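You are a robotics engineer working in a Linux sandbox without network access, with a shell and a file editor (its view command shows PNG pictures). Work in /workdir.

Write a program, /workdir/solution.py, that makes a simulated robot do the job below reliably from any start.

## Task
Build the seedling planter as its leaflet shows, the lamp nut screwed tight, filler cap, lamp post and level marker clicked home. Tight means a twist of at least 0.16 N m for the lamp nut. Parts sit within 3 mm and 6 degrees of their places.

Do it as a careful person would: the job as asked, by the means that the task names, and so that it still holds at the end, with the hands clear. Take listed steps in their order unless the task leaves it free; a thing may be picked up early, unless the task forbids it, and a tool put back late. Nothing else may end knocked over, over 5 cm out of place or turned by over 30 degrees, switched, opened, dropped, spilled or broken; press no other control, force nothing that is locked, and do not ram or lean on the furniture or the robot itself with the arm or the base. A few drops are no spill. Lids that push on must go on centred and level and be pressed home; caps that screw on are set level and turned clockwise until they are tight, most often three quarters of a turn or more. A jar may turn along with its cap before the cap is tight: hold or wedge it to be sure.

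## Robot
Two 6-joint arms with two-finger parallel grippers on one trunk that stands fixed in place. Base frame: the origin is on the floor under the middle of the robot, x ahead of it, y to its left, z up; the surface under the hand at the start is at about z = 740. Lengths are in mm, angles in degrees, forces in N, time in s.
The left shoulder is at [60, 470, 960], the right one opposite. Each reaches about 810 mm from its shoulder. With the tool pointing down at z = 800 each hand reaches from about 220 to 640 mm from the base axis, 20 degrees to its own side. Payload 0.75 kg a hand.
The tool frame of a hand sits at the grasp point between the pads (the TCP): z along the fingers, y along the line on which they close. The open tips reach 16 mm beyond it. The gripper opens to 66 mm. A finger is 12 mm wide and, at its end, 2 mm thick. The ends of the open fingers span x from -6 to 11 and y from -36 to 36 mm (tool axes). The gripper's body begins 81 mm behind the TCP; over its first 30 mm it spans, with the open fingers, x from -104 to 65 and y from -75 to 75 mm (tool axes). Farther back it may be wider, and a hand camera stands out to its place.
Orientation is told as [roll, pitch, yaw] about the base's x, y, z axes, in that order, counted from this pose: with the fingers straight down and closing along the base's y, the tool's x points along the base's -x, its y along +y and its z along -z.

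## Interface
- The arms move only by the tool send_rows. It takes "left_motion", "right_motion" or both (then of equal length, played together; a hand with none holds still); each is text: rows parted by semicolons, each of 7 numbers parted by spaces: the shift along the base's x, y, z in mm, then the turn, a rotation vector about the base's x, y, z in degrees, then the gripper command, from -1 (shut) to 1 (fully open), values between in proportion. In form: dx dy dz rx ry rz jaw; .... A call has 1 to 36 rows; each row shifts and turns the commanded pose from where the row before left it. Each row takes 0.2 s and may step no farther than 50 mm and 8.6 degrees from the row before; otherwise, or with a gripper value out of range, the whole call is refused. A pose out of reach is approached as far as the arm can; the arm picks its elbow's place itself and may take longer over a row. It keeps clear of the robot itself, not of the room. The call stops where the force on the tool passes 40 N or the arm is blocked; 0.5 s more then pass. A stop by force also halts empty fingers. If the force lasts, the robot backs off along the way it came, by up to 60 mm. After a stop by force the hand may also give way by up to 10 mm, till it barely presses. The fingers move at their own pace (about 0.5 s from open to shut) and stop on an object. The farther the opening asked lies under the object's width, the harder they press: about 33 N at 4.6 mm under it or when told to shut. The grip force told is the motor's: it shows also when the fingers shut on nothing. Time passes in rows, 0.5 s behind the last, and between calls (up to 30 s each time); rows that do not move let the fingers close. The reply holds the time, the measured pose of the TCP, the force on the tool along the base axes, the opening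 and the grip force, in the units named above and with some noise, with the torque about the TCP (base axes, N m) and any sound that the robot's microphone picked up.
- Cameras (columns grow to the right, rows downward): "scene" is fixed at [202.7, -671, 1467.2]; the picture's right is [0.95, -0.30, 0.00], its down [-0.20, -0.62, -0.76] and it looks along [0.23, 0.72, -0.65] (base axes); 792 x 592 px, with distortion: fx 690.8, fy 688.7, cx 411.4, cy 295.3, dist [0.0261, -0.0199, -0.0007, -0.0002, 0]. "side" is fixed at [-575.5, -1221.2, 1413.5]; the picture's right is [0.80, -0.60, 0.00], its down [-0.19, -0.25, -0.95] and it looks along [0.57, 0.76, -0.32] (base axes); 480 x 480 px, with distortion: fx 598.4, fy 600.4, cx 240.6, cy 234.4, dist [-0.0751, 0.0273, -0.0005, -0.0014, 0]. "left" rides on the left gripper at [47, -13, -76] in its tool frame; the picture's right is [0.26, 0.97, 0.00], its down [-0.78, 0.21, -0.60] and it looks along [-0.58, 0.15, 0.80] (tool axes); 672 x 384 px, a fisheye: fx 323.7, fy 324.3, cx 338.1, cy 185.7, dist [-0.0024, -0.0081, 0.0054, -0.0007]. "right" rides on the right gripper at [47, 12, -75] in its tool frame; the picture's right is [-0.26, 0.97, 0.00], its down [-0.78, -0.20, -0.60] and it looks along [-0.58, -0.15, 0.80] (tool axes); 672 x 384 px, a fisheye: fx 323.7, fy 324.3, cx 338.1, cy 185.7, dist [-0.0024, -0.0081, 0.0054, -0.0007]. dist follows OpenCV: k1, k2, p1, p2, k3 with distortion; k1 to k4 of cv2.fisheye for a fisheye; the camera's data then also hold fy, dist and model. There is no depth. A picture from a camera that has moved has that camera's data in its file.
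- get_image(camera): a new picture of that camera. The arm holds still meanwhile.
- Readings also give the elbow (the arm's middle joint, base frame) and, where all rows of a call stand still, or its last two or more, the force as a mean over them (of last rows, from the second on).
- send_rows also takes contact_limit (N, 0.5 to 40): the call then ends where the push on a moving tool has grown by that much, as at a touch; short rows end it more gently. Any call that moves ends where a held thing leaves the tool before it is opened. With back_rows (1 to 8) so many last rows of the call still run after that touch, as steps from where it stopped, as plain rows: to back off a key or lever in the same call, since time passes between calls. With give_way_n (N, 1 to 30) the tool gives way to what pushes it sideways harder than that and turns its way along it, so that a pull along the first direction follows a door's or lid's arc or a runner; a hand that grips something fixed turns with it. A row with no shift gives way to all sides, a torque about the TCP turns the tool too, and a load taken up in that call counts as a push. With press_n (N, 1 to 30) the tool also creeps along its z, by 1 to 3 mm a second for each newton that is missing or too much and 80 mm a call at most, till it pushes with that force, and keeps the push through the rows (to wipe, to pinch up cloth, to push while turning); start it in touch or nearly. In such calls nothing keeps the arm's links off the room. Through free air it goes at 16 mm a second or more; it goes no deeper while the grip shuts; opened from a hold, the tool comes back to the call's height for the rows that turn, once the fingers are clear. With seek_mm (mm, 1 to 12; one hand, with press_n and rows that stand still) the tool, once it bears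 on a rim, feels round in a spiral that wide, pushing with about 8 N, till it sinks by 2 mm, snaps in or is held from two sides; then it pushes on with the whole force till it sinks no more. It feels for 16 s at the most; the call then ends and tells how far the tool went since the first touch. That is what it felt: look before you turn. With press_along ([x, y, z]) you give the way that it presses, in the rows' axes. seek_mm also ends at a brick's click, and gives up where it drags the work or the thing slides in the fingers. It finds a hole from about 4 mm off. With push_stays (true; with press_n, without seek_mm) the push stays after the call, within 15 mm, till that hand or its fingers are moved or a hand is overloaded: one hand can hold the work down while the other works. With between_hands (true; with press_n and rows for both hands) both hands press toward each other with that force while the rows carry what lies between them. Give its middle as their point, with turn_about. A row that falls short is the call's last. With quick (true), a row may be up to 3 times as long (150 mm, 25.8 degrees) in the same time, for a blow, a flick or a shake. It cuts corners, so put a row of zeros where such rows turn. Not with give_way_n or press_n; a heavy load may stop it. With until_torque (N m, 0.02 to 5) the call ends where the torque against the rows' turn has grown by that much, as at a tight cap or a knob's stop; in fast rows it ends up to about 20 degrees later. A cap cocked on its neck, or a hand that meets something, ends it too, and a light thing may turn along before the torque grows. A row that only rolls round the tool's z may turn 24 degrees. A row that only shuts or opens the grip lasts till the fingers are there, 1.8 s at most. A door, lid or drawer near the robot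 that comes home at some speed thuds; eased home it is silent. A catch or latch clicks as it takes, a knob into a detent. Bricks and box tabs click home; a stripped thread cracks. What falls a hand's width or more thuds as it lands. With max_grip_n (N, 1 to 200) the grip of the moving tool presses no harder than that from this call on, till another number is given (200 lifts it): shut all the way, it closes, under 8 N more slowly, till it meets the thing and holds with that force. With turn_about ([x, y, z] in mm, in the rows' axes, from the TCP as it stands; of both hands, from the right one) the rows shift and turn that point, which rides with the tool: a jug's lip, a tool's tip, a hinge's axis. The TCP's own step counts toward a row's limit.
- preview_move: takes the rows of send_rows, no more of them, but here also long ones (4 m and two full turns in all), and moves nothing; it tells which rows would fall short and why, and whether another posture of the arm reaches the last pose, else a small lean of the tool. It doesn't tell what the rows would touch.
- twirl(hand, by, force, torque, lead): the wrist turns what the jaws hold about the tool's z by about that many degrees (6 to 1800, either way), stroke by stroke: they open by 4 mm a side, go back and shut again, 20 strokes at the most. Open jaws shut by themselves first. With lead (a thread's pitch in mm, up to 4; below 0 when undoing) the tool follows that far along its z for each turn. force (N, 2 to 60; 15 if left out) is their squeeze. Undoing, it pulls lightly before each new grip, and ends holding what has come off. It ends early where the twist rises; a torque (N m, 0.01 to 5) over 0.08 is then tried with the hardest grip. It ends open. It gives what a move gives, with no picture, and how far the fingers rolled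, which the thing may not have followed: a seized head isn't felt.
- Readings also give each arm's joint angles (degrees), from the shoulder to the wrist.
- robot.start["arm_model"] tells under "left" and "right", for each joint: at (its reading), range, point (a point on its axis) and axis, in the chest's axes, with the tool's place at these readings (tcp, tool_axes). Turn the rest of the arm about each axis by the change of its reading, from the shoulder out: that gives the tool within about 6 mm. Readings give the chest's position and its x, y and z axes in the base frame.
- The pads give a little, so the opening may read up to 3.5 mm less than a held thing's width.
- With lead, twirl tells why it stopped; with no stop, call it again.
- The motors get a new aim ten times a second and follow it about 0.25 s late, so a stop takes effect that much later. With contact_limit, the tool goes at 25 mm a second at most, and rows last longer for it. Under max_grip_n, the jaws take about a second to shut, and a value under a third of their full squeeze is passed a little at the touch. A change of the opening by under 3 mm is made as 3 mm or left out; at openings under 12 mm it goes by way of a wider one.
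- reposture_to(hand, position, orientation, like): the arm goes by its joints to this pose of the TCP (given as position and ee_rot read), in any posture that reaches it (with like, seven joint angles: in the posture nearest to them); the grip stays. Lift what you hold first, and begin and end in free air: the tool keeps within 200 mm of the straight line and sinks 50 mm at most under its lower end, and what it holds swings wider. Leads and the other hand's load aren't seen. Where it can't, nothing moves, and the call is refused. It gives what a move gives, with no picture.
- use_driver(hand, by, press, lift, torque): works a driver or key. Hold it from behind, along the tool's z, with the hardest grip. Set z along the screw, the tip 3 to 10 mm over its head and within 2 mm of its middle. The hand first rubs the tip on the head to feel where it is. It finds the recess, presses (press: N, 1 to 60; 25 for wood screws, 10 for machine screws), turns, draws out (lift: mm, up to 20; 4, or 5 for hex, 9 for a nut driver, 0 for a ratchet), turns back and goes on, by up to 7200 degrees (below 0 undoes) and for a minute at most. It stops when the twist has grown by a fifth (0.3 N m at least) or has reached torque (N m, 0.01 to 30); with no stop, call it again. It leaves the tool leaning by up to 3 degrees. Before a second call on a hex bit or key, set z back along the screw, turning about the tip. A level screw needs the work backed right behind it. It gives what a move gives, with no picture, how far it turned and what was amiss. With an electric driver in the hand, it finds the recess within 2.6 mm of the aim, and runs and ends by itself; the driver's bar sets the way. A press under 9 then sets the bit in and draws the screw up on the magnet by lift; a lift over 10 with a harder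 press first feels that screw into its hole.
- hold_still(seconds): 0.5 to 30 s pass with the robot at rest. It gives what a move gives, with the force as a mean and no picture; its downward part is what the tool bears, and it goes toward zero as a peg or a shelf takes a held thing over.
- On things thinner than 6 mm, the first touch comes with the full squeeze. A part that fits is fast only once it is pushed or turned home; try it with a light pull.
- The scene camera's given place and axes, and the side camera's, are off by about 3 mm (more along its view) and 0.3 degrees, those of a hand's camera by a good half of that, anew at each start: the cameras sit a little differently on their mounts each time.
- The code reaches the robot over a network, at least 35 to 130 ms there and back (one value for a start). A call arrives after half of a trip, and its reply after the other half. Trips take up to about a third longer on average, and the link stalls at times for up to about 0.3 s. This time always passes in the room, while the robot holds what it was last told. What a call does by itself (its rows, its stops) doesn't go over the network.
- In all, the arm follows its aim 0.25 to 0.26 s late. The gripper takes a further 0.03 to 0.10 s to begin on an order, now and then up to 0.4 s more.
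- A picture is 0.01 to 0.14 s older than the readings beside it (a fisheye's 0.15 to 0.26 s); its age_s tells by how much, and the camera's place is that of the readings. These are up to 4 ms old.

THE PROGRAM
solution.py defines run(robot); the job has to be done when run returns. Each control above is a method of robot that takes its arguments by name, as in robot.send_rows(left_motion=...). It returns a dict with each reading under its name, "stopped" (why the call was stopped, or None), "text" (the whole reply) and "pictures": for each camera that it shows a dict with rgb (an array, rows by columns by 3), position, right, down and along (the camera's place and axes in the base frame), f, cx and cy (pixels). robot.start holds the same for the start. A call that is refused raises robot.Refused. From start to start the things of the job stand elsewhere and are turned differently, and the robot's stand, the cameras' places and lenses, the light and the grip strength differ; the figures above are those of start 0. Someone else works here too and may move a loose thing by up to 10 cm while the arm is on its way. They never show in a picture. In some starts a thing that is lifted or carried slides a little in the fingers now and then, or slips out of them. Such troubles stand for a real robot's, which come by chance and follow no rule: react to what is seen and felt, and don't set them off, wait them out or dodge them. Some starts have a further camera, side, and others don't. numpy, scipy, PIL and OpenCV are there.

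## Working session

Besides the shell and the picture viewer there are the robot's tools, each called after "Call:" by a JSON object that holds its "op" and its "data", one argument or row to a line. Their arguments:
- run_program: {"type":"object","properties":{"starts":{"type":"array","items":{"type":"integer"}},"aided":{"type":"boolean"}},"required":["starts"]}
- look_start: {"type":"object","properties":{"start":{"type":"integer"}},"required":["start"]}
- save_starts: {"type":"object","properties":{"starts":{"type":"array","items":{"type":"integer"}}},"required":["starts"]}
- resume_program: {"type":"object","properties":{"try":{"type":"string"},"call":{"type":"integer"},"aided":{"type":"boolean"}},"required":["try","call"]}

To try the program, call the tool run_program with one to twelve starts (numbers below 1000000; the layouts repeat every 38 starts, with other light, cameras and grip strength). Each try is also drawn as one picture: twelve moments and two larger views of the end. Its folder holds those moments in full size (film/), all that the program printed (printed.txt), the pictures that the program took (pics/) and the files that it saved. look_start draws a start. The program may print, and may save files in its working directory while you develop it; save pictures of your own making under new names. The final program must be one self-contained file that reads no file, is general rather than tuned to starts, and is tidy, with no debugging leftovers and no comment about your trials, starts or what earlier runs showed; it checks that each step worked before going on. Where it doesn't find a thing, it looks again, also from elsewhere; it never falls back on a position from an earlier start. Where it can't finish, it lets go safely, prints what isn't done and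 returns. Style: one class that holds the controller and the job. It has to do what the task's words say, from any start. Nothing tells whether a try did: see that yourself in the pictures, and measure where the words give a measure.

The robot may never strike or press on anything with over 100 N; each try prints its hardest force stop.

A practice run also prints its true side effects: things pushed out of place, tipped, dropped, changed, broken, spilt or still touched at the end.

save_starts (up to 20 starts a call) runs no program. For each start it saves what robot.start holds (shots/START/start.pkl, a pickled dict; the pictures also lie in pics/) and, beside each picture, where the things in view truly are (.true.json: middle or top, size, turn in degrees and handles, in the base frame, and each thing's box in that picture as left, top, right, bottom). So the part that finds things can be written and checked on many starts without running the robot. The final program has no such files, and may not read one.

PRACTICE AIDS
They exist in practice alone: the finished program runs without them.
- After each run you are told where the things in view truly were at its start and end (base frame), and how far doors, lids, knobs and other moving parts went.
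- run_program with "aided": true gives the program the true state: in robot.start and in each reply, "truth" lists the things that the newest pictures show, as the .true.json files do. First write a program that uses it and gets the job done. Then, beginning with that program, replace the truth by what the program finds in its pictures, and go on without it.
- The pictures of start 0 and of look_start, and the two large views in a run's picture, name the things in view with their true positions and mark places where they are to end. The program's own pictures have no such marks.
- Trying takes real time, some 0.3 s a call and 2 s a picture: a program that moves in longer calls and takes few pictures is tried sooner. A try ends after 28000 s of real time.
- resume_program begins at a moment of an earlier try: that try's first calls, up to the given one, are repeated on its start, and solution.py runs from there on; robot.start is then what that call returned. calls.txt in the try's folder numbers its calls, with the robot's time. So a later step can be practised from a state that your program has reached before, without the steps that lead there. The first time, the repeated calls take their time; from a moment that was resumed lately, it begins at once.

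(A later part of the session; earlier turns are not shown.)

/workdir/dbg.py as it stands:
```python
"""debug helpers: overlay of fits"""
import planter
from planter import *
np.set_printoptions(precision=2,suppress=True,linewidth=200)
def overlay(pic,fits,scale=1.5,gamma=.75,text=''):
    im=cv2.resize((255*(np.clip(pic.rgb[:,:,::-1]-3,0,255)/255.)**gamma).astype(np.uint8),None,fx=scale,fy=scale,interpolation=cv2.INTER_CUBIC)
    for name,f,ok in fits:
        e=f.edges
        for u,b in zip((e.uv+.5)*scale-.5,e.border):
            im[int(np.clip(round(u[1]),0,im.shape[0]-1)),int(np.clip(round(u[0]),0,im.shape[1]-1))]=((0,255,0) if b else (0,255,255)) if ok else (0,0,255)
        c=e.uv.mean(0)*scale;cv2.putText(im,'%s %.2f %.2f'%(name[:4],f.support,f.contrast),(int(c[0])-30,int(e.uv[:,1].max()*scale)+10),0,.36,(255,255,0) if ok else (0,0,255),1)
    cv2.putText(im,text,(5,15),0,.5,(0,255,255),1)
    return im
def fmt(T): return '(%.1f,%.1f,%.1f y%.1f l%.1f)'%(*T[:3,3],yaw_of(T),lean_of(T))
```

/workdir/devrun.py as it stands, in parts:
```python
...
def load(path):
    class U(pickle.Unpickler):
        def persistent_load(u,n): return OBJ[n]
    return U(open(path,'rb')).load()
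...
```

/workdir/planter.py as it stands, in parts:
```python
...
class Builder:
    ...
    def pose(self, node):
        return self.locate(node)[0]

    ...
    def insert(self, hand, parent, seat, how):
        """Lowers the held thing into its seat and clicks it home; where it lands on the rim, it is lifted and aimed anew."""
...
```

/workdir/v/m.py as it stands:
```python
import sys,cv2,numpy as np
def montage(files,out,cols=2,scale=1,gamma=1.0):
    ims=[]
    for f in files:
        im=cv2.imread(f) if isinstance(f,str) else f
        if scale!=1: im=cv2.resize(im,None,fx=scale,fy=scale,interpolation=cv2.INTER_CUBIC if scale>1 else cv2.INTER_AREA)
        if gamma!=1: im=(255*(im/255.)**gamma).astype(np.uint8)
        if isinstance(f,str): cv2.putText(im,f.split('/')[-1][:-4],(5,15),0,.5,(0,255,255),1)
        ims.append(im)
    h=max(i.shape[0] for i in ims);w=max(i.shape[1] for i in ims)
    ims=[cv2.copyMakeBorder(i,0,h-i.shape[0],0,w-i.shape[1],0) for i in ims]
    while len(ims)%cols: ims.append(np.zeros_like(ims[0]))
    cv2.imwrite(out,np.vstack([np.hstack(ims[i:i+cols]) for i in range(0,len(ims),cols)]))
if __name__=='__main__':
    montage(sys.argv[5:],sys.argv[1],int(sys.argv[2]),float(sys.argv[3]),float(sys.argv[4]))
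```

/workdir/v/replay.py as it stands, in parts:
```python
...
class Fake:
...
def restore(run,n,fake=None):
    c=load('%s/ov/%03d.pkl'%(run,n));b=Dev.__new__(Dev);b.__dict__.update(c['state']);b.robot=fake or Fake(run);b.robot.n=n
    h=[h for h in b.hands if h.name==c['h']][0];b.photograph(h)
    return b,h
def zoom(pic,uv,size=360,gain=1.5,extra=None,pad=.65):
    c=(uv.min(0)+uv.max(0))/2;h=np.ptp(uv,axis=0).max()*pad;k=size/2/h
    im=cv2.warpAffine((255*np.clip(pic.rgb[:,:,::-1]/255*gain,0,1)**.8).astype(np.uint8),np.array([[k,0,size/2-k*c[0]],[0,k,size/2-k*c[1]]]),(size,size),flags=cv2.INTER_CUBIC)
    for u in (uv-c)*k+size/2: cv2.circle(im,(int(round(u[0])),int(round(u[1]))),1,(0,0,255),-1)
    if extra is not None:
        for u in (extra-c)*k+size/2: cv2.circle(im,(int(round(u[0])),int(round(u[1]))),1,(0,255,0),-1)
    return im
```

```bash
cd /workdir && cat devrun.py dev_solution.py v/replay.py; cat v/s.sh
```

```text
"""dev wrapper: logs, overlays, checkpoints"""
import sys,os,json,pickle,time,traceback,importlib
sys.path.insert(0,'/workdir')
from dbg import *
class Rob:
    def __init__(s,robot,n=0): s.r=robot;s.start=robot.start;s.n=n;s.log=[];s.last=robot.start;s.Refused=robot.Refused;s.truth=robot.start.get('truth')
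    def __getattr__(s,name):
        f=getattr(s.r,name)
        def g(**kw):
            t=time.time();r=f(**kw);s.n+=1
            if 'time_s' in r: s.last=r
            if r.get('truth'): s.truth=r['truth']
            s.log.append(dict(n=s.n,name=name,kw=kw,r={k:v for k,v in r.items() if k!='pictures'},dt=time.time()-t,pic={c:{k:v for k,v in p.items() if k!='rgb'} for c,p in r.get('pictures',{}).items()}))
            extra=[l for l in r.get('text','').split('\n') if l and not l.startswith(('time_s','left_','right_','chest','stops so far','stopped in row')) and 'joints allow' not in l] if name!='get_image' else []
            if r.get('stopped') or extra: print('   #%d'%s.n,name,'STOP' if r.get('stopped') else '',r.get('stopped') or '',extra)
            return r
        return g
D6=np.array([1,1,1,DEGREE,DEGREE,DEGREE])
class Dev(Builder):
    verbose=2;depth=0
    def say(s,*a): print('#%d'%s.robot.n,*a,flush=True)
    def photograph(s,h): s.pic=super().photograph(h);s.fits=[];return s.pic
    def match(s,pic,h,t):
        f=super().match(pic,h,t)
        if f: s.fits.append([t.name,f,False]);f.t=t
        return f
    def absorb(s,h,t,f):
        for e in s.fits:
            if e[1] is f: e[2]=True
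        super().absorb(h,t,f)
    def look(s,h,*w,**k):
        was={id(t):s.pose(t) for t in w if t.base is not None};known=[t.known for t in s.things]
        ok=super().look(h,*w,**k);os.makedirs('ov',exist_ok=True)
        fits=[e for e in s.fits if e[2] or e[1].support>.45 or e[0] in [t.name for t in w]]
        cv2.imwrite('ov/%03d.jpg'%s.robot.n,overlay(s.pic,fits,text=str(s.robot.n)),[cv2.IMWRITE_JPEG_QUALITY,92])
        q={}
        for n,f,o in s.fits:
            if o or id(f.t) not in q: q[id(f.t)]='%.2f/%.2f/%d'%(f.support,f.contrast,f.count)
        s.say(' look',h.name[0],' '.join('%s%s[%s] d=%s'%('' if t.seen else '!',t.name,q.get(id(t),''),(difference(was[id(t)],s.pose(t))/D6).round(1) if id(t) in was and t.base is not None else '') for t in w),
              *[('+' if t.known else 'LOST ')+t.name+('(%.0f,%.0f)[%s]'%(*s.pose(t)[:2,3],q.get(id(t),''))) for t,k in zip(s.things,known) if k!=t.known])
        s.dump('ov/%03d.pkl'%s.robot.n,h=h.name)
        return ok
    def drive(s,h,path,free=True,**k):
        q0=h.q;r=super().drive(h,path,free,**k)
        e=forward(h.shoulder,h.q)[0][:3,3]-forward(h.shoulder,path[-1])[0][:3,3]
        if s.verbose>1: s.say('   drive',h.name[0],len(path),'mv',((path[-1]-q0)/DEGREE).round(1),'err',((h.q-path[-1])/DEGREE).round(2),'tcp',e.round(1),'' if free else 'C F%s gap %s'%(s.F,h.gap))
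        return r
    def grip(s,h,o,*a): super().grip(h,o,*a);s.say(' grip %.0f'%o,'gap',h.gap,'F',s.robot.last[h.name+'_grip_force'])
    def roll(s,h,a,**k): super().roll(h,a,**k);s.say('   roll to %.0f at %.1f twist %.2f gap %.1f z %.1f'%(a/DEGREE,h.q[5]/DEGREE,h.twist,h.gap,s.pose(h)[2,3]),h.stopped or '')
    def pick(s,t,w):
        T=s.pose(t)@w.grasp;s.say('PICK',t.name,fmt(s.pose(t)),w.hand.name,'cost %.1f tilt %.0f'%(w.cost,180-lean_of(T)),(s.joints(w.hand,T)/DEGREE).round(0));return super().pick(t,w)
    def find(s,t,*a):
        try: return super().find(t,*a)
        except Trouble as e:
            if 'not to be found' in str(e): raise RuntimeError(str(e))
            raise
    def set_down(s,h,seat): s.say('SET DOWN',h.held.name,fmt(seat));return super().set_down(h,seat)
    def miss(s,t,p,seat):
        m=super().miss(t,p,seat);s.say(' miss',t.name,(m/D6).round(1));return m
    def send(s,h,aims,*a,**k):
        try: return super().send(h,aims,*a,**k)
        finally:
            s.F=s.robot.last[h.name+'_contact_force'];s.Tq=s.robot.last[h.name+'_ft_torque']
    def insist(s,step,*a):
        if step.__name__!='rest': s.checkpoint('%s %s'%(step.__name__,a[0] if a else ''))
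        return super().insist(step,*a)
    def dump(s,path,**k):
        class P(pickle.Pickler):
            def persistent_id(p,o): return 'grain' if isinstance(o,np.ndarray) and o.ndim==3 and o.shape[0]>300 else NAMED.get(id(o))
        P(open(path,'wb')).dump(dict(n=s.robot.n,state={k:v for k,v in s.__dict__.items() if k not in('robot','pic','fits')},**k))
    def checkpoint(s,tag):
        s.dump('ck_%03d.pkl'%s.robot.n,tag=tag);s.say('CHECKPOINT',tag,'t=%.0f'%s.robot.last['time_s'],'real %.0f'%(time.time()-T0))
    def show(s):
        print('; '.join(t.name+fmt(s.pose(t)) for t in s.things if t.base is not None))
        for h in s.hands: x=s.x[h.slot];print(h.name,'off',x[:6]/DEGREE,'sag',x[6:12]/DEGREE,'shift',x[12:15],'lag',(h.lag[:12]/DEGREE).round(2))
    def resume(s):
        steps=[(s.fetch_trough,)]*(not s.the('pump').done)
        for n,fs in FITTINGS.items(): steps+=[(s.fit_in,n,k) for k in range(sum(t.done for t in s.all(n)),len(fs))]
        return steps+[(s.tighten,)]
OBJ={**{'k:'+n:k for n,k in KINDS.items()},**{'m:'+n:k.model for n,k in KINDS.items()},**{'s:'+n:k.standing for n,k in KINDS.items()},'bare':KINDS['post'].model,'holder':shape(HOLDER),'leaf':LEAFLET.model,'standing':STANDING,'grain':np.zeros((384,672,2),np.float32)}
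NAMED={id(o):n for n,o in OBJ.items()}
def load(path):
    class U(pickle.Unpickler):
        def persistent_load(u,n): return OBJ[n]
    return U(open(path,'rb')).load()
T0=time.time()
def begin(robot,ck=None,cls=Dev):
    if ck is None: return cls(Rob(robot))
    c=load(ck);b=cls.__new__(cls);b.__dict__.update(c['state']);b.robot=Rob(robot,c['n'])
    for t in b.things: t.model=t.kind.standing if t.parent is None and t.rest is STANDING else t.kind.model
    return b
def guard(b,f):
    try: f()
    except Exception: traceback.print_exc(file=sys.stdout)
    finally:
        b.checkpoint('end');b.show();pickle.dump(b.robot.log,open('log.pkl','wb'))
import sys;sys.path.insert(0,'/workdir')
from devrun import *
def run(robot):
    b=begin(robot)
    guard(b,b.build)
"""offline re-look: usage run call... ; uses saved state before/after"""
import sys;sys.path.insert(0,'/workdir')
from devrun import *
import glob
from PIL import Image
class Fake:
    def __init__(s,run):
        s.run=run;s.log={l['n']:l for l in pickle.load(open(run+'/log.pkl','rb'))};s.n=0
        files=sorted([f for f in glob.glob(run+'/pics/*.png') if 'left' in f or 'right' in f],key=lambda f:int(os.path.basename(f).split('_')[0]))
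        calls=[n for n in sorted(s.log) if s.log[n]['name']=='get_image' and s.log[n]['kw']['camera'] in('left','right')]
        s.files=dict(zip(calls,files[-len(calls):]))
    def get_image(s,camera):
        l=s.log[s.n];p=dict(l['pic'][camera]);assert camera in s.files[s.n]
        p['rgb']=np.array(Image.open(s.files[s.n]).convert('RGB'));return {'pictures':{camera:p}}
def restore(run,n,fake=None):
    c=load('%s/ov/%03d.pkl'%(run,n));b=Dev.__new__(Dev);b.__dict__.update(c['state']);b.robot=fake or Fake(run);b.robot.n=n
    h=[h for h in b.hands if h.name==c['h']][0];b.photograph(h)
    return b,h
def zoom(pic,uv,size=360,gain=1.5,extra=None,pad=.65):
    c=(uv.min(0)+uv.max(0))/2;h=np.ptp(uv,axis=0).max()*pad;k=size/2/h
    im=cv2.warpAffine((255*np.clip(pic.rgb[:,:,::-1]/255*gain,0,1)**.8).astype(np.uint8),np.array([[k,0,size/2-k*c[0]],[0,k,size/2-k*c[1]]]),(size,size),flags=cv2.INTER_CUBIC)
    for u in (uv-c)*k+size/2: cv2.circle(im,(int(round(u[0])),int(round(u[1]))),1,(0,0,255),-1)
    if extra is not None:
        for u in (extra-c)*k+size/2: cv2.circle(im,(int(round(u[0])),int(round(u[1]))),1,(0,255,0),-1)
    return im
#!/bin/sh
for d in /workdir/runs/$1*; do echo "== $d"; grep -v "  drive\|  roll" $d/printed.txt | cut -c1-${2:-170} | grep "Trouble\|PICK\|SET\|LOST\|STOP\|thud\|crack\|!\|rror\|Not done\|built\|CHECKPOINT end\|reach"; done
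```

```bash
cd /workdir && grep -v "  drive\|  roll" runs/036_start45/printed.txt | cut -c1-260 | head -70; ls runs/036_start45 runs/036_start45/ov | head -80; cat v/zo.py
```

```text
#0 CHECKPOINT survey  t=0 real 0
#2  look l  +deck(514,311)[0.98/0.93/346] +pump(373,131)[0.98/0.86/99] +pot(310,301)[1.00/0.93/66] +plug(359,487)[0.68/0.87/90] +plug(317,428)[0.63/0.91/90] +cap(412,9)[0.91/0.92/58] +marker(411,-75)[0.75/0.94/48]
#4  look r  +head(519,-255)[0.98/0.95/201] +post(714,-307)[0.84/0.50/196] +dome(470,-367)[0.78/0.55/58] +float(482,71)[0.91/0.88/112] +nut(458,-209)[1.00/0.86/58]
#7  look r  +trough(579,63)[0.97/0.93/264] LOST pump(374,131)[0.00/-0.00/95] +dome(559,-416)[0.49/0.61/74] +dome(580,-336)[0.46/0.56/65]
#9  look r  +pump(419,127)[0.99/0.81/67]
#11  look r  +dome(789,-394)[0.65/0.78/74]
#13  look r 
#15  look r 
#18  look l  +pot(665,416)[1.00/0.94/63] +pot(561,400)[1.00/0.84/84] +pot(487,401)[0.90/0.82/82] +plug(738,342)[0.69/0.94/90] LOST cap(450,2)[0.02/-0.00/43]
#20  look l  LOST trough(582,64)[0.04/0.03/260] +plug(504,475)[0.85/0.93/71]
#22  look l 
#24  look l 
#26  look l 
#26 CHECKPOINT find_all  t=43 real 68
#28  look l trough[0.86/0.88/274] d=[ 11.6 -69.4  -0.   -0.   -0.1   4.2] +trough(511,59)[0.86/0.88/274]
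#30  look l cap[0.91/0.96/58] d=[-68.4  -2.5   0.   -0.   -0.    0. ] +cap(381,-2)[0.91/0.96/58]
#32 CHECKPOINT fetch_trough  t=53 real 83
#32 PICK pump (350.7,124.0,740.0 y96.9 l0.0) left cost 0.0 tilt 0 [-48.  38.   1.  -0.  49. -60.]
#34  look l pump[1.00/0.86/97] d=[ 0.1  0.3  0.1  0.  -0.   1. ]
#39  grip 0 gap 33.0 F 25.7
#41  look l pump[0.92/0.87/78] d=[ 0.   0.1  1.2 -0.3  0.2  0.1]
#41 SET DOWN pump (262.0,160.0,740.0 y96.9 l0.0)
#43  look l pump[] d=[0.8 0.1 0.5 0.1 0.  0.1]
#45  grip 51 gap 51.0 F 0.0
#46 PICK float (414.8,64.8,740.1 y0.0 l0.0) left cost 0.2 tilt 10 [-50.  45. -15.   7.  50. 136.]
#48  look l float[0.95/0.78/73] d=[-0.7 -0.1  0.1  0.   0.  -0. ]
#54  grip 0 gap 6.7 F 26.0
#56  look l float[0.85/0.16/39] d=[-2.1 -0.1  0.8 -0.3  1.1  0.1]
#56 SET DOWN float (262.0,-100.0,740.0 y-30.0 l0.0)
#58  look l float[] d=[ 0.4 -0.3  0.2 -0.1  0.  -0.1]
#60  grip 25 gap 24.6 F 0.1
#61 PICK cap (380.7,-1.3,740.3 y0.0 l0.0) right cost 0.0 tilt 0 [ 59.  56. -32.  -2.  69.  29.]
#64  look r !cap[0.00/-0.00/58] d=[-0. -0. -0.  0.  0.  0.] LOST cap(381,-1)[0.00/-0.00/58]
Trouble: the cap is not where it was.
#66  look r cap[0.97/0.92/58] d=[68.3  1.9 -0.  -0.  -0.  -0. ] +cap(449,1)[0.97/0.92/58]
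Trouble: the cap has been moved.
#66 PICK cap (448.9,0.6,740.0 y0.0 l0.0) left cost 0.7 tilt 10 [-50.  63. -46.   4.  62. 154.]
#69  look l cap[1.00/0.72/58] d=[-68.8  -1.9  -0.    0.   -0.   -0. ] LOST pump(333,163)[0.00/-0.00/81] LOST pot(309,303)[0.00/-0.00/30] LOST marker(440,-83)[0.12/0.00/48]
Trouble: the cap has been moved.
#69 PICK cap (380.2,-1.3,740.0 y-0.0 l0.0) left cost 0.1 tilt 0 [-54.  60. -42.  -0.  69. 151.]
#71  look l !cap[0.12/0.07/58] d=[ 0.1 -0.  -0.  -0.  -0.   0. ] +pump(262,159)[1.00/0.78/95] LOST cap(380,-1)[0.12/0.07/58]
Trouble: the cap is not where it was.
#73  look l cap[0.84/0.81/58] d=[-1.6  1.4  0.   0.   0.   0. ] +cap(379,0)[0.84/0.81/58] +marker(372,-84)[0.71/0.92/48]
Trouble: the cap has been moved.
#73 PICK cap (378.7,0.1,740.0 y0.0 l0.0) right cost 0.0 tilt 0 [  60.   54.  -29.   -2.   68. -121.]
#76  look r !cap[0.02/-0.00/58] d=[-0. -0. -0.  0.  0.  0.] LOST cap(379,0)[0.02/-0.00/58] LOST marker(372,-84)[0.02/-0.00/48]
Trouble: the cap is not where it was.
Not done: fetch the trough, fit the pump, fit the float, fit the deck, fit the marker, fit the cap, fit the pot, fit the pot, fit the pot, fit the pot, fit the plug, fit the plug, fit the plug, fit the plug, fit the dome, fit the dome, fit the dome, fit the do
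#78 CHECKPOINT end t=162 real 227
trough(579.3,60.7,740.1 y-92.1 l0.0); deck(504.4,292.3,739.6 y1.6 l0.1); head(530.7,-255.5,740.1 y-173.2 l0.1); post(726.7,-300.6,739.9 y89.1 l0.1); pump(262.1,160.2,740.1 y95.0 l0.0); pot(309.2,303.4,740.0 y0.0 l0.0); pot(661.2,416.7,739.9 y0.0 l0.0); pot(557
left off [-0.47 -0.01  0.12  0.29  1.59  4.42] sag [ 0.    0.03 -0.02 -0.02  0.09  0.  ] shift [-15.44   0.8    1.43] lag [-0.08 -0.16 -0.07 -0.65 -0.27 -0.3   0.13  1.04  0.38  0.08  0.21  0.13]
right off [-1.18  0.19 -0.25  1.77 -2.86 -0.74] sag [ 0.    0.   -0.   -0.    0.13  0.  ] shift [27.11  0.26  0.37] lag [-0.08 -0.16 -0.06 -0.58 -0.29 -0.3   0.17  1.03  0.38  0.11  0.15  0.11]
runs/036_start45:
calls.txt
ck_000.pkl
ck_026.pkl
ck_032.pkl
ck_078.pkl
film
film.png
log.pkl
ov
pics
printed.txt
solution.py

runs/036_start45/ov:
002.jpg
002.pkl
004.jpg
004.pkl
007.jpg
007.pkl
009.jpg
009.pkl
011.jpg
011.pkl
013.jpg
013.pkl
015.jpg
015.pkl
018.jpg
018.pkl
020.jpg
020.pkl
022.jpg
022.pkl
024.jpg
024.pkl
026.jpg
026.pkl
028.jpg
028.pkl
030.jpg
030.pkl
034.jpg
034.pkl
041.jpg
041.pkl
043.jpg
043.pkl
048.jpg
048.pkl
056.jpg
056.pkl
058.jpg
058.pkl
064.jpg
064.pkl
066.jpg
066.pkl
069.jpg
069.pkl
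071.jpg
071.pkl
073.jpg
073.pkl
076.jpg
076.pkl
"""zo.py run n:name[@seat index] ... zoom with model points drawn, hidden ones too"""
import sys;sys.path.insert(0,'/workdir')
from v.replay import *
import v.m as M
run=glob.glob('runs/%s*'%sys.argv[1])[0];F=Fake(run);out=[];size=int(os.environ.get('S',600))
for a in sys.argv[2:]:
    n,name,*k=a.split(':');b,h=restore(run,int(n),F)
    t=b.all(name)[int(k[0])] if k else h.held if h.held and h.held.name==name else min([t for t in b.all(name) if t.base is not None],key=lambda t:norm(b.relative(h,t)[0][:3,3]))
    pose=b.relative(h,t)[0];c=contour(t.model,inverse(pose)[:3,3]);uv=project(b.pic,apply(pose,c.P[c.seen]))
    im=zoom(b.pic,uv,size,float(os.environ.get('G',1.3)),pad=float(os.environ.get('P',.8)));cv2.putText(im,a,(5,15),0,.5,(0,255,255));out.append(im)
M.montage(out,'v/a.png',min(len(out),1500//size))
```

```bash
cd /workdir && cat > v/t44.py <<'EOF'
import sys;sys.path.insert(0,'/workdir')
from v.replay import *
run=glob.glob('runs/%s*'%sys.argv[1])[0];F=Fake(run)
tr={}
for n,l in F.log.items():
    for t in l['r'].get('truth',[]) or []:
        tr.setdefault(t.get('name'),t)
    if n>26: break
for k,t in tr.items(): print(k,{a:b for a,b in t.items() if a in('middle','top','centre','turn')})
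for f in sorted(glob.glob(run+'/ov/*.pkl'))[:int(sys.argv[2])]:
    c=load(f);b=Dev.__new__(Dev);b.__dict__.update(c['state'])
    print(c['n'],c['h'],' '.join('%s(%.0f,%.0f)'%(t.name,*b.pose(t)[:2,3]) for t in b.things if t.known and t.name in('trough','pump','cap','float','marker','head','deck','nut')))
    for h in b.hands:
        x=b.x[h.slot];s=np.sqrt(b.P.diagonal()[h.slot]);print('     ',h.name[0],(x[:6]/DEGREE).round(1),x[12:15].round(1),'sd',(s[:6]/DEGREE).round(1),s[12:15].round(1))
EOF
python v/t44.py 036_start45 14
```

```text
planter trough {'centre': [553.0, 63.0, 771.0]}
water pump {'centre': [375.0, 127.0, 765.0]}
level float {'centre': [438.0, 69.0, 782.0]}
planter deck {'centre': [528.0, 296.0, 757.0]}
net pot {'centre': [324.0, 300.0, 760.0]}
seedling plug {'centre': [340.0, 425.0, 770.0]}
grow dome {'centre': [447.0, -369.0, 760.0]}
2 left deck(514,311) pump(373,131) cap(412,9) marker(411,-75)
      l [-0.   0.1  0.   0.4  1.8  0.5] [ 0.6 -0.7  0.5] sd [0.5 0.7 0.8 0.2 0.7 1.6] [5.4 4.4 3.6]
      r [0. 0. 0. 0. 0. 0.] [0. 0. 0.] sd [0.5 1.  1.  1.5 3.  2.5] [7. 5. 4.]
4 right deck(514,296) head(519,-255) pump(356,127) float(482,71) cap(384,4) nut(458,-209) marker(375,-81)
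      l [-0.4 -0.4  0.5  0.5  2.   5.4] [-8.6  2.  -0.7] sd [0.5 0.7 0.8 0.2 0.7 1. ] [5.  4.  3.5]
      r [-0.5  0.5 -0.6  1.6 -3.3  1.9] [17.8 -1.2  0.3] sd [0.4 0.7 0.8 0.2 0.7 0.9] [5.2 3.9 3.6]
7 right trough(579,63) deck(507,295) head(529,-254) float(483,71) cap(448,3) nut(467,-209) marker(439,-80)
      l [-0.5 -0.2  0.3  0.4  2.   4.1] [-12.   -1.1  -0.4] sd [0.4 0.7 0.8 0.2 0.7 0.9] [4.7 3.8 3.5]
      r [-1.1 -0.  -0.3  1.7 -3.  -0.3] [25.1  1.6 -0.3] sd [0.4 0.6 0.8 0.2 0.6 0.6] [4.4 3.5 3.5]
9 right trough(579,63) deck(504,293) head(531,-254) pump(419,127) float(483,69) cap(449,3) nut(469,-210) marker(440,-80)
      l [-0.6 -0.2  0.3  0.4  2.   4. ] [-14.   -2.1  -0.4] sd [0.4 0.7 0.8 0.2 0.7 0.8] [4.5 3.7 3.5]
      r [-1.1  0.2 -0.3  1.7 -3.  -0.7] [25.7  0.9  0.5] sd [0.4 0.6 0.7 0.1 0.5 0.4] [4.3 3.4 3. ]
11 right trough(580,63) deck(505,294) head(531,-254) pump(420,127) float(483,69) cap(449,3) nut(469,-210) marker(441,-80)
      l [-0.6 -0.3  0.3  0.4  2.   4. ] [-13.6  -1.8  -0.4] sd [0.4 0.7 0.8 0.2 0.7 0.7] [4.5 3.7 3.5]
      r [-1.1  0.  -0.3  1.7 -2.9 -0.7] [26.8  1.1 -0.2] sd [0.4 0.6 0.6 0.1 0.5 0.3] [4.2 3.3 2.7]
13 right trough(580,63) deck(505,294) head(531,-255) pump(420,127) float(483,69) cap(449,3) nut(469,-210) marker(441,-80)
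      l [-0.6 -0.3  0.3  0.4  2.   4.1] [-13.7  -1.7  -0.4] sd [0.4 0.7 0.8 0.2 0.7 0.7] [4.5 3.7 3.5]
      r [-1.1  0.3 -0.3  1.8 -2.9 -0.7] [27.   0.8  0.3] sd [0.4 0.5 0.5 0.1 0.4 0.2] [4.1 3.3 2.5]
15 right trough(580,63) deck(505,294) head(531,-255) pump(419,127) float(483,69) cap(449,3) nut(469,-210) marker(441,-80)
      l [-0.6 -0.3  0.3  0.4  2.   4.1] [-14.   -1.8  -0.4] sd [0.4 0.7 0.8 0.2 0.7 0.7] [4.5 3.7 3.5]
      r [-1.1  0.3 -0.3  1.8 -2.9 -0.8] [27.2  1.   0.3] sd [0.4 0.4 0.4 0.1 0.4 0.1] [4.1 3.3 2.4]
18 left trough(581,61) deck(507,292) head(531,-256) pump(352,125) float(415,66) nut(469,-211) marker(441,-81)
      l [-0.3 -0.1  0.1  0.4  2.   4.8] [-15.   -1.6  -0.4] sd [0.4 0.6 0.7 0.1 0.5 0.4] [3.8 3.3 2.8]
      r [-1.3  0.3 -0.3  1.8 -2.9 -0.7] [26.6  1.1  0.3] sd [0.3 0.4 0.4 0.1 0.4 0.1] [4.  3.1 2.4]
20 left deck(506,292) head(531,-256) pump(351,124) float(414,65) nut(469,-212) marker(441,-82)
      l [-0.4 -0.   0.2  0.4  1.7  4.6] [-15.1  -1.5   0.4] sd [0.3 0.6 0.5 0.1 0.4 0.3] [3.7 3.2 2.2]
      r [-1.3  0.3 -0.3  1.8 -2.9 -0.7] [26.8  0.5  0.2] sd [0.3 0.4 0.4 0.1 0.4 0.1] [3.9 3.  2.4]
22 left deck(506,292) head(531,-256) pump(351,124) float(414,65) nut(469,-212) marker(441,-82)
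      l [-0.4 -0.   0.   0.3  1.8  4.5] [-14.9  -1.   -0.3] sd [0.3 0.5 0.5 0.1 0.3 0.2] [3.6 3.1 2. ]
      r [-1.2  0.3 -0.3  1.8 -2.9 -0.8] [27.   0.1  0.2] sd [0.3 0.4 0.4 0.1 0.4 0.1] [3.9 3.  2.4]
24 left deck(505,292) head(531,-256) pump(351,124) float(414,65) nut(469,-212) marker(441,-82)
      l [-0.4  0.1  0.2  0.3  1.5  4.5] [-15.1  -0.7   1.1] sd [0.3 0.5 0.4 0.1 0.3 0.1] [3.6 3.1 1.8]
      r [-1.2  0.3 -0.3  1.8 -2.9 -0.8] [27.  -0.2  0.2] sd [0.3 0.4 0.4 0.1 0.4 0.1] [3.9 3.  2.4]
26 left deck(505,292) head(531,-257) pump(351,124) float(414,65) nut(469,-212) marker(441,-82)
      l [-0.4  0.1 -0.   0.2  1.6  4.5] [-15.3  -0.1   1.8] sd [0.3 0.4 0.4 0.1 0.2 0.1] [3.5 3.  1.6]
      r [-1.2  0.3 -0.3  1.8 -2.9 -0.8] [27.  -0.3  0.2] sd [0.3 0.4 0.4 0.1 0.4 0.1] [3.9 3.  2.4]
28 left trough(511,59) deck(505,292) head(531,-257) pump(351,124) float(415,65) nut(469,-212) marker(441,-82)
      l [-0.4  0.2 -0.1  0.2  1.6  4.5] [-15.3  -0.1   2. ] sd [0.3 0.4 0.4 0.1 0.2 0.1] [3.5 3.  1.6]
      r [-1.2  0.3 -0.3  1.8 -2.9 -0.8] [27.1 -0.2  0.2] sd [0.3 0.4 0.4 0.1 0.4 0.1] [3.9 3.  2.4]
30 left trough(511,59) deck(505,292) head(531,-256) pump(351,124) float(415,64) cap(381,-2) nut(469,-212) marker(441,-82)
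      l [-0.4  0.2  0.1  0.2  1.5  4.5] [-15.   -0.1   2. ] sd [0.3 0.4 0.4 0.1 0.2 0.1] [3.5 3.  1.5]
      r [-1.2  0.3 -0.3  1.8 -2.9 -0.8] [27.1 -0.2  0.2] sd [0.3 0.4 0.4 0.1 0.4 0.1] [3.9 3.  2.4]
```

```bash
cd /workdir && python v/m.py v/a.png 2 1 1 runs/036_start45/ov/002.jpg runs/036_start45/ov/004.jpg runs/036_start45/ov/007.jpg runs/036_start45/ov/009.jpg runs/036_start45/ov/018.jpg runs/036_start45/ov/020.jpg
```

```text
(no output)
```

View /workdir/v/a.png

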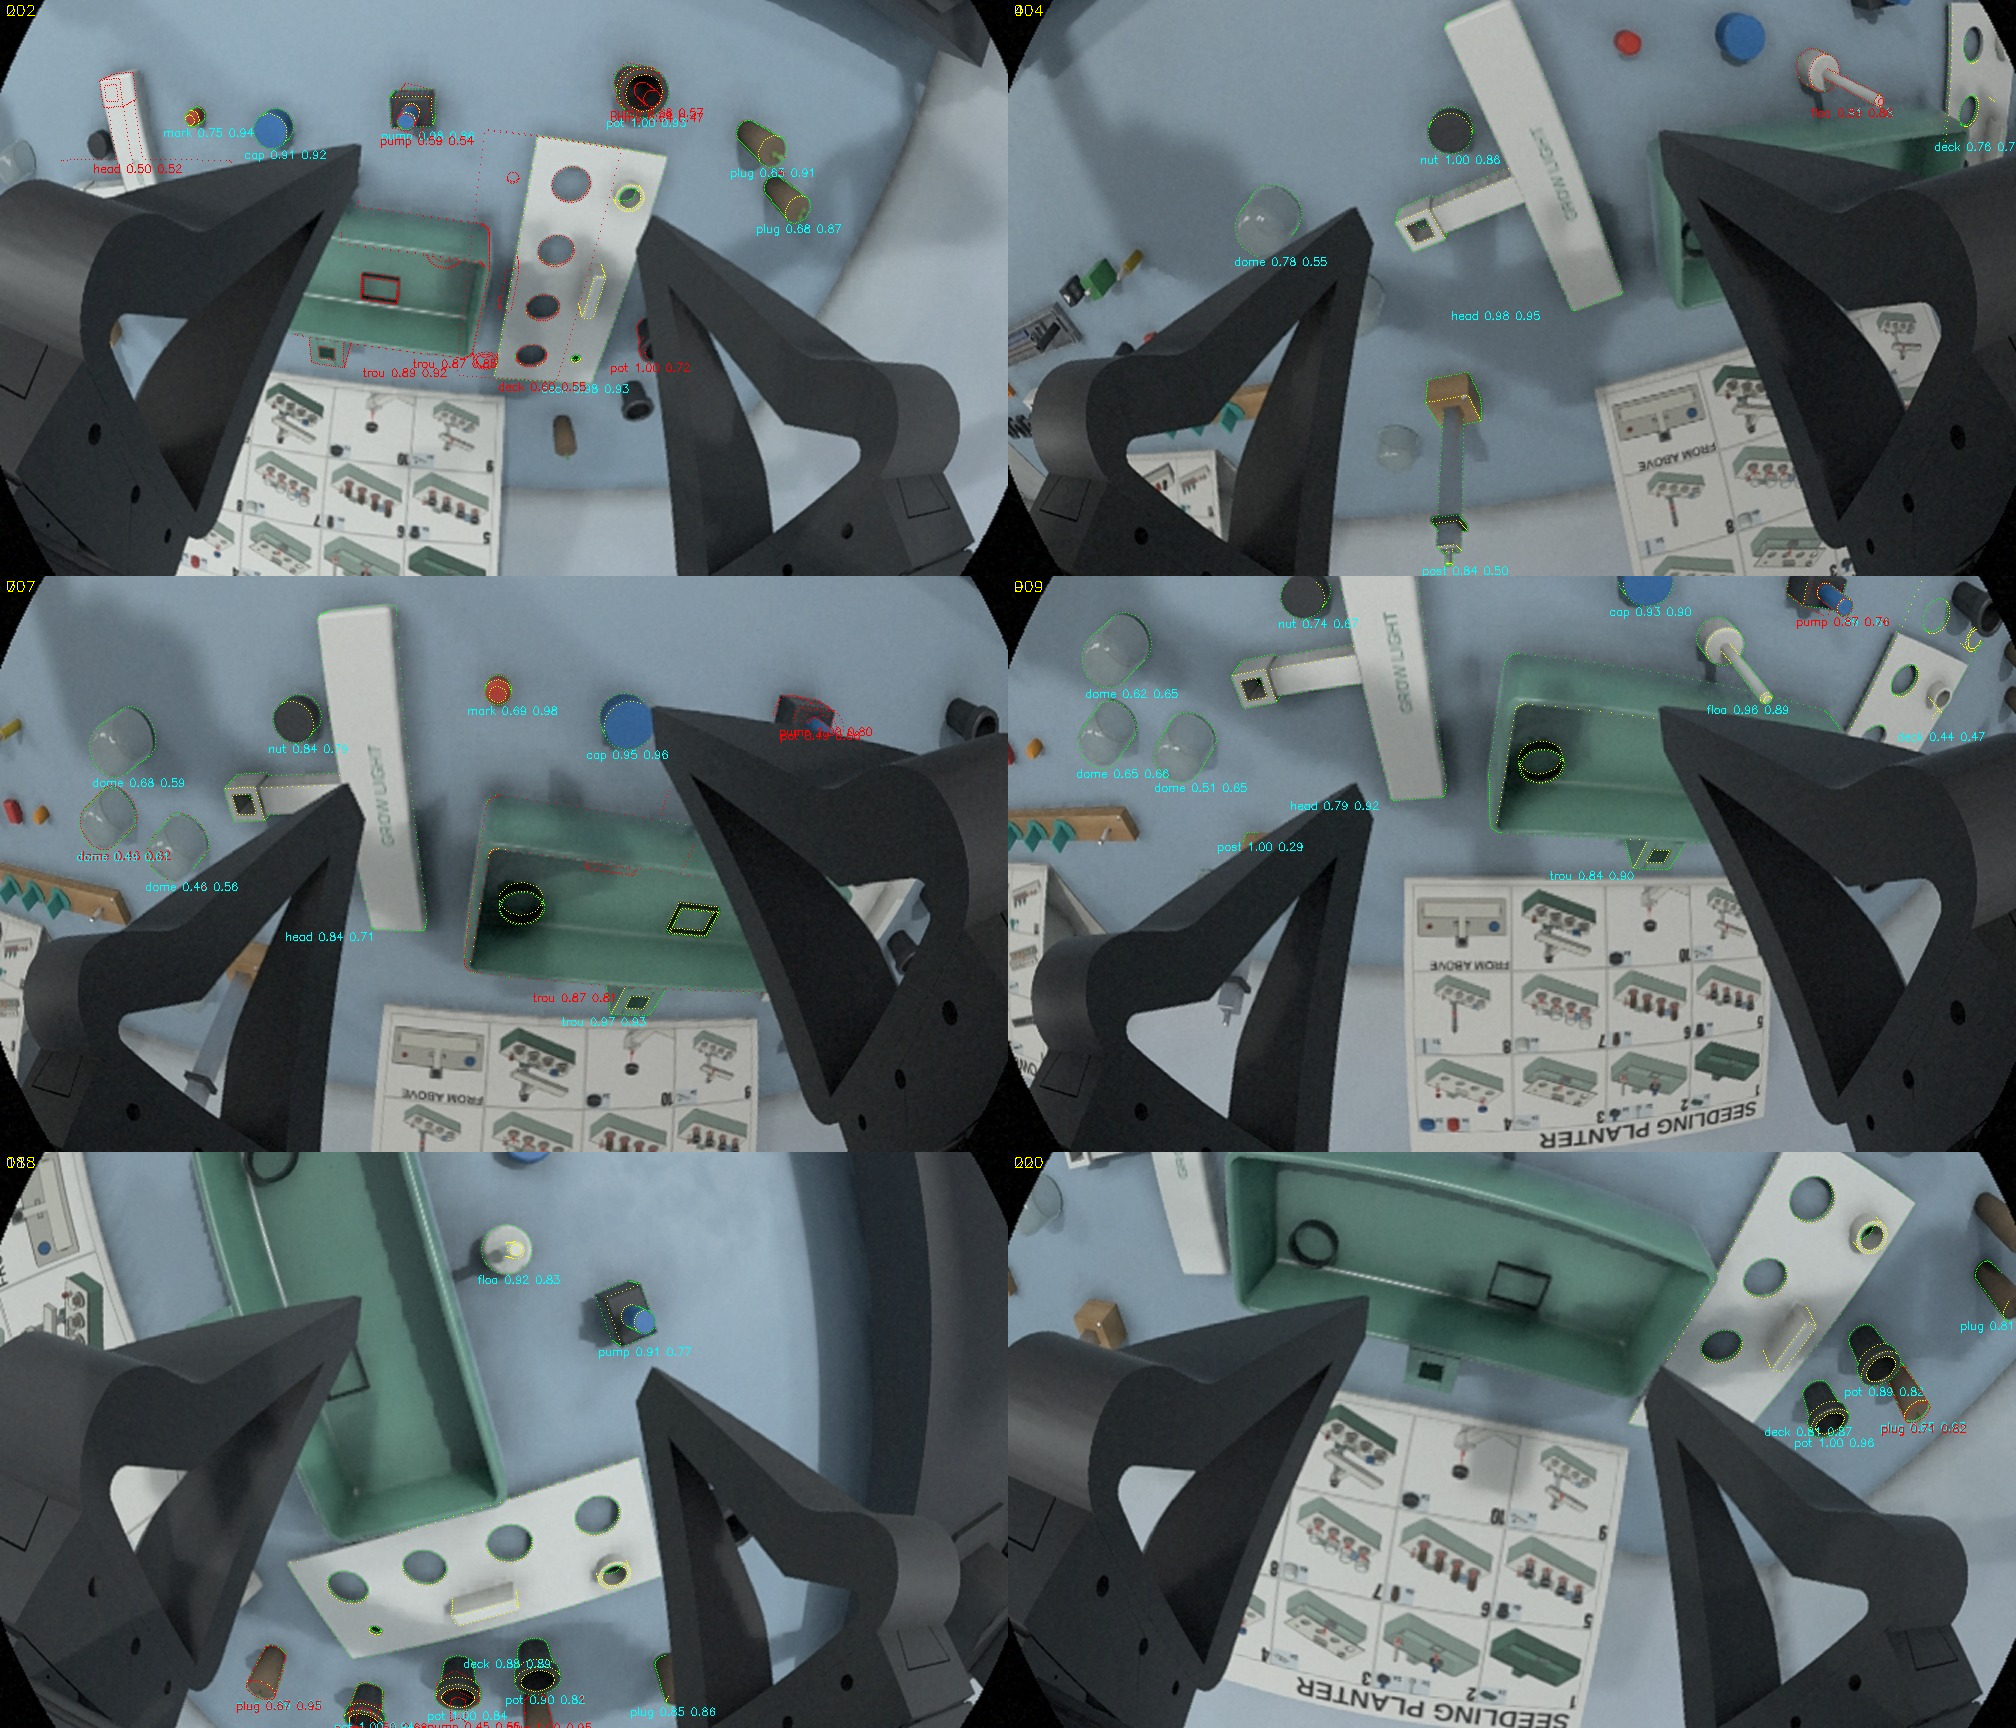

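```bash
cd /workdir && grep -v "  drive\|  roll" runs/036_start42/printed.txt | cut -c1-220 | sed -n 14,75p; for d in runs/03[2-6]*; do echo -n "$d "; sed -n '1,/CHECKPOINT fetch_trough/p' $d/printed.txt | grep -o "LOST [a-z]*" | tr '\n' ' '; echo; done | grep LOST
```

```text
#26 CHECKPOINT find_all  t=45 real 71
#28 CHECKPOINT fetch_trough  t=49 real 76
#28 PICK pump (422.7,148.2,740.0 y68.5 l0.1) left cost 0.0 tilt 0 [-43.  41.  -5.   5.  55. -18.]
#30  look l pump[0.99/0.82/97] d=[ 0.3  0.3  0.  -0.  -0.   0.3]
#37  grip 0 gap 33.0 F 32.4
#39  look l pump[0.99/0.79/78] d=[ 0.2  0.2  1.  -1.2 -0.7  0.2]
#39 SET DOWN pump (262.0,160.0,740.0 y68.5 l0.0)
#41  look l pump[] d=[-0.2 -0.4  0.1 -0.1 -0.  -0. ]
#43  grip 51 gap 51.0 F 0.2
#44 PICK float (392.4,70.8,740.2 y0.0 l0.1) left cost 0.0 tilt 0 [-51.  46. -18.   5.  63.  -4.]
#46  look l float[0.95/0.77/91] d=[-0.1 -0.1  0.   0.  -0.  -0. ]
#51  grip 0 gap 6.8 F 33.5
#53  look l float[1.00/0.69/41] d=[ 0.1 -0.4  0.7 -1.  -1.6 -0.1]
#53 SET DOWN float (342.0,180.0,740.0 y0.0 l0.0)
#55  look l float[] d=[-0.5  0.1 -0.5 -0.1  0.1 -0.1]
#57  grip 25 gap 24.8 F 0.0
#58 PICK cap (446.9,44.0,739.9 y0.0 l0.0) left cost 0.2 tilt 10 [ -45.   55.  -30.   -5.   62. -113.]
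#60  look l cap[0.95/0.89/58] d=[-0.1  0.1  0.   0.  -0.   0. ]
#64  grip 0 gap 31.5 F 32.3
#66  look l cap[1.00/0.85/37] d=[ 0.2  0.3  0.3  0.5 -0.5 -0.1]
#66 SET DOWN cap (262.0,-100.0,740.0 y0.0 l0.0)
#68  look l cap[0.95/0.88/39] d=[ 0.  -0.9 -3.1 -1.   0.4  0. ]
#70  grip 50 gap 49.5 F 0.1
#71 PICK marker (467.6,-109.1,740.2 y-0.0 l0.0) right cost 0.0 tilt 0 [ 42.  56. -32.   0.  68.  28.]
#74  look r marker[0.92/0.97/48] d=[ 0.6  1.2  0.1  0.   0.  -0. ]
#79  grip 0 gap 0.0 F 25.6
#80  grip 34 gap 34.0 F 0.1
Trouble: the marker was missed.
#83  look r !marker[] d=[0. 0. 0. 0. 0. 0.]
#85  look r marker[0.77/0.87/44] d=[ 32.6  82.8   8.   68.5  69.8 -68.5] +marker(501,-25)[0.77/0.87/44]
Trouble: the marker has been moved.
#85 PICK trough (584.3,38.7,739.9 y-86.0 l0.2) right cost 2.2 tilt 20 [ 39.  64. -53. -12.  66.  40.]
#87  look r trough[0.94/0.83/150] d=[ 0.1 -0.2  0.  -0.   0.   0.1]
#94  grip 0 gap 5.8 F 33.1
#97  grip 30 gap 29.8 F 0.1
#100  look r trough[0.99/0.88/230] d=[ 0.4 -2.2 -0.1 -0.   0.   0.5] LOST marker(501,-25)[0.06/-0.00/34]
#102  look r !marker[] d=[ 0. -0. -0. -0. -0.  0.]
#104  look r !marker[] d=[-0.  -0.2 -0.2  0.  -0.   0. ]
#106  look r !marker[] d=[ 0.  -0.1 -0.1 -0.  -0.   0. ]
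#109  look l !marker[] d=[-0.  0.  0.  0.  0. -0.]
#112  look r !marker[] d=[ 0. -0. -0.  0. -0.  0.]
#115  look l !marker[0.54/0.56/46] d=[-0.   1.4  1.3  1.2  0.   0. ]
#118  look r !marker[] d=[0. 0. 0. 0. 0. 0.]
#120  look r !marker[] d=[0. 0. 0. 0. 0. 0.]
#122  look r !marker[] d=[0. 0. 0. 0. 0. 0.]
#125  look l !marker[] d=[0. 0. 0. 0. 0. 0.]
#128  look r !marker[] d=[0. 0. 0. 0. 0. 0.]
#131  look l !marker[] d=[0. 0. 0. 0. 0. 0.]
#133  look l !marker[] d=[0. 0. 0. 0. 0. 0.]
#136  look r !marker[] d=[0. 0. 0. 0. 0. 0.]
#138  look r !marker[] d=[0. 0. 0. 0. 0. 0.]
#141  look l !marker[] d=[0. 0. 0. 0. 0. 0.]
#143  look l !marker[] d=[0. 0. 0. 0. 0. 0.]
#145  look l !marker[] d=[0. 0. 0. 0. 0. 0.]
Traceback (most recent call last):
  File "/workdir/devrun.py", line 53, in find
    try: return super().find(t,*a)
                ~~~~~~~~~~~~^^^^^^
  File "/workdir/planter.py", line 1377, in find
    raise Trouble('the %s is not to be found' % thing.name)
planter.Trouble: the marker is not to be found

runs/035_start55 LOST pot LOST dome 
runs/035_start56 LOST nut 
runs/035_start62 LOST nut 
runs/035_start69 LOST nut 
runs/036_start45 LOST pump LOST cap LOST trough 
```

```bash
cd /workdir && ls runs/036_start42/ov/*.jpg | tr '\n' ' ' | sed 's#runs/036_start42/ov/##g'; python v/m.py v/a.png 2 1 1 runs/036_start42/ov/074.jpg runs/036_start42/ov/083.jpg runs/036_start42/ov/085.jpg runs/036_start42/ov/115.jpg
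```

```text
002.jpg 004.jpg 007.jpg 009.jpg 011.jpg 013.jpg 015.jpg 018.jpg 020.jpg 022.jpg 024.jpg 026.jpg 030.jpg 039.jpg 041.jpg 046.jpg 053.jpg 055.jpg 060.jpg 066.jpg 068.jpg 074.jpg 083.jpg 085.jpg 087.jpg 100.jpg 102.jpg 104.jpg 106.jpg 109.jpg 112.jpg 115.jpg 118.jpg 120.jpg 122.jpg 125.jpg 128.jpg 131.jpg 133.jpg 136.jpg 138.jpg 141.jpg 143.jpg 145.jpg 
```

View /workdir/v/a.png

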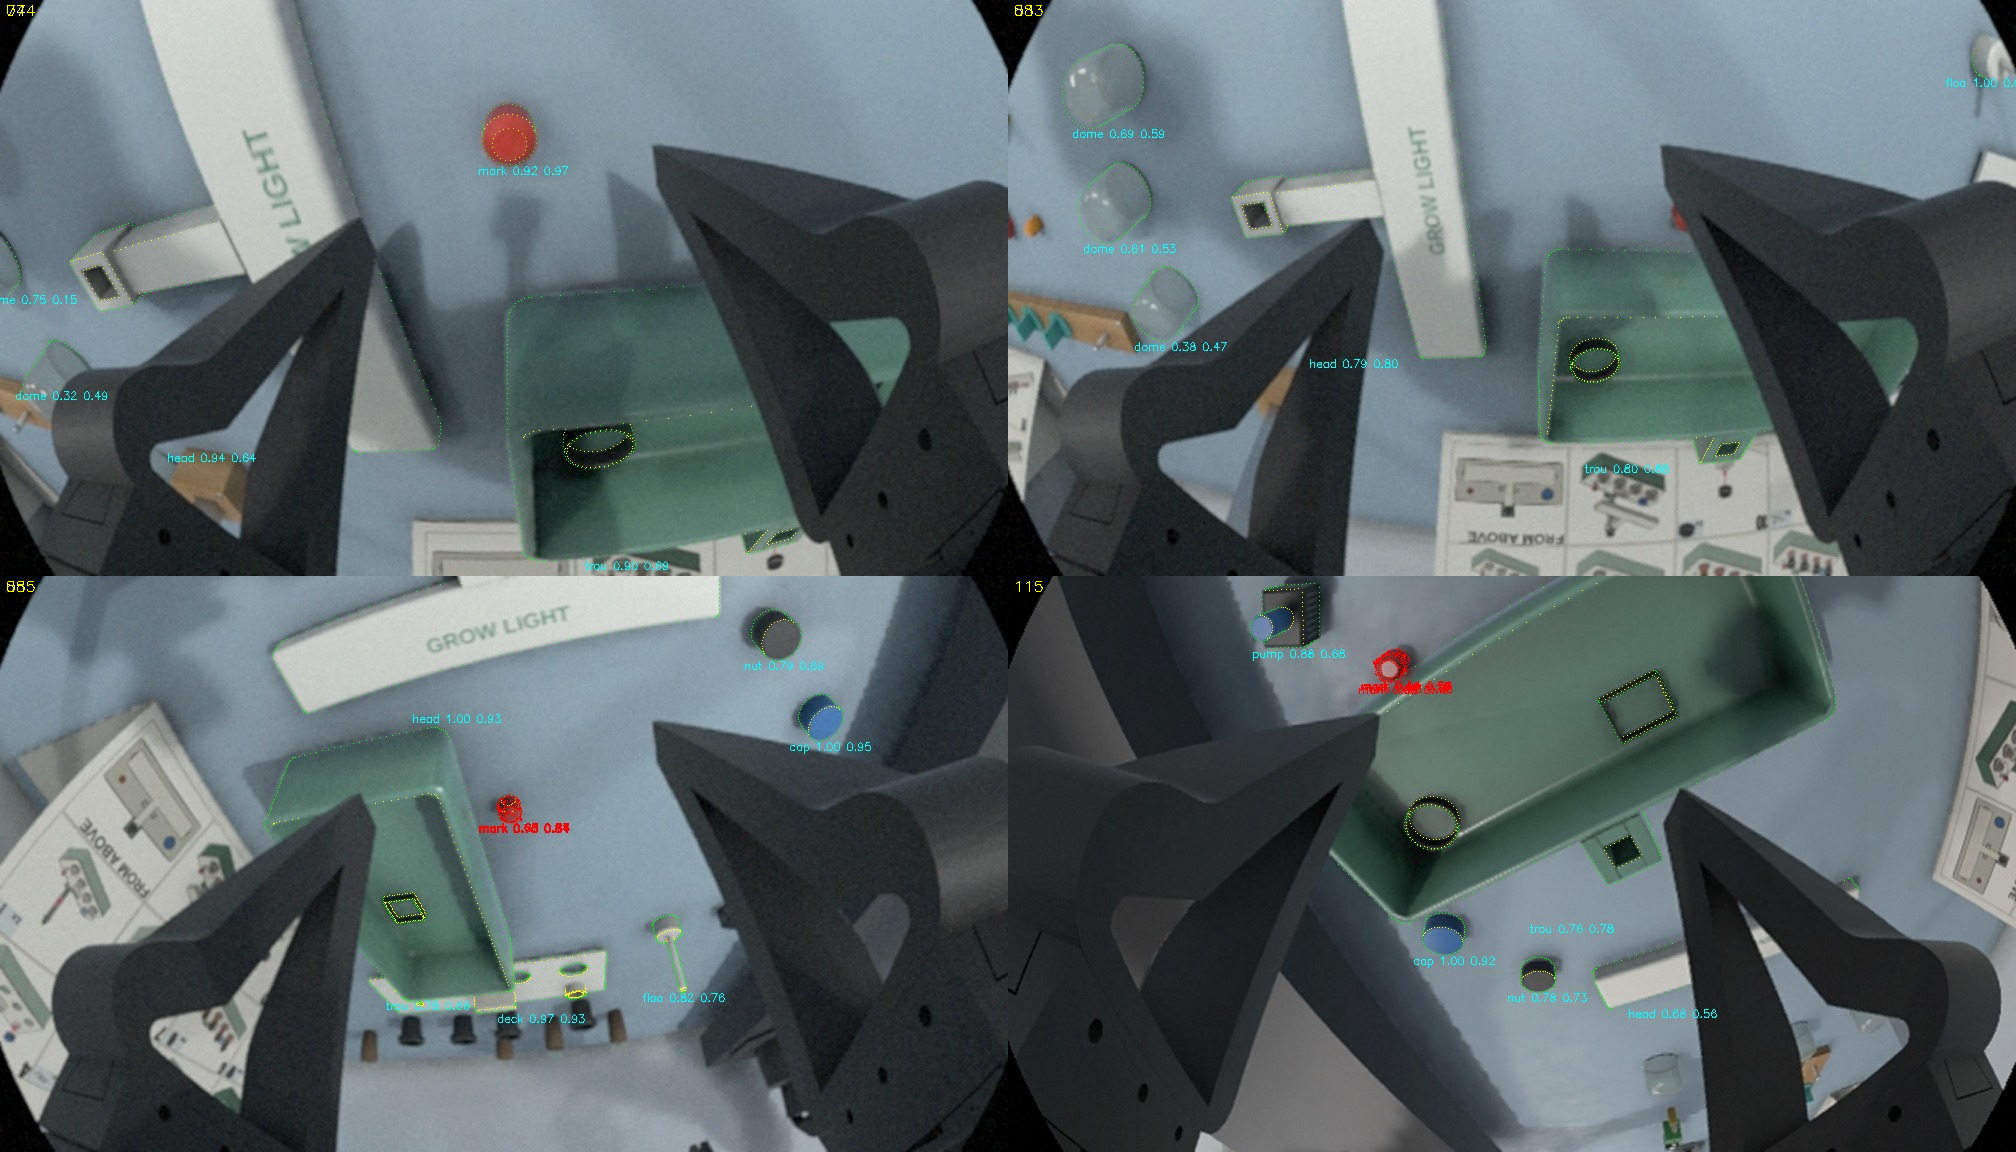

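```bash
cd /workdir && cat > v/t45.py <<'EOF'
import sys;sys.path.insert(0,'/workdir')
from v.replay import *
import v.m as M
run='runs/036_start42';F=Fake(run);out=[]
for n in (74,85,87,100,102,104,106,109,112,115,118):
    b,h=restore(run,n,F);pic=b.pic
    red=cv2.blur(pic.chance[COLOURS.index('red')]*pic.free,(7,7));y,x=np.unravel_index(red.argmax(),red.shape)
    im=zoom(pic,np.array([[x-25,y-25],[x+25,y+25.]]),330,1.3);cv2.putText(im,'%d %.2f'%(n,red.max()),(5,15),0,.5,(0,255,255));out.append(im)
M.montage(out,'v/a.png',4)
EOF
python v/t45.py
```

```text
(no output)
```

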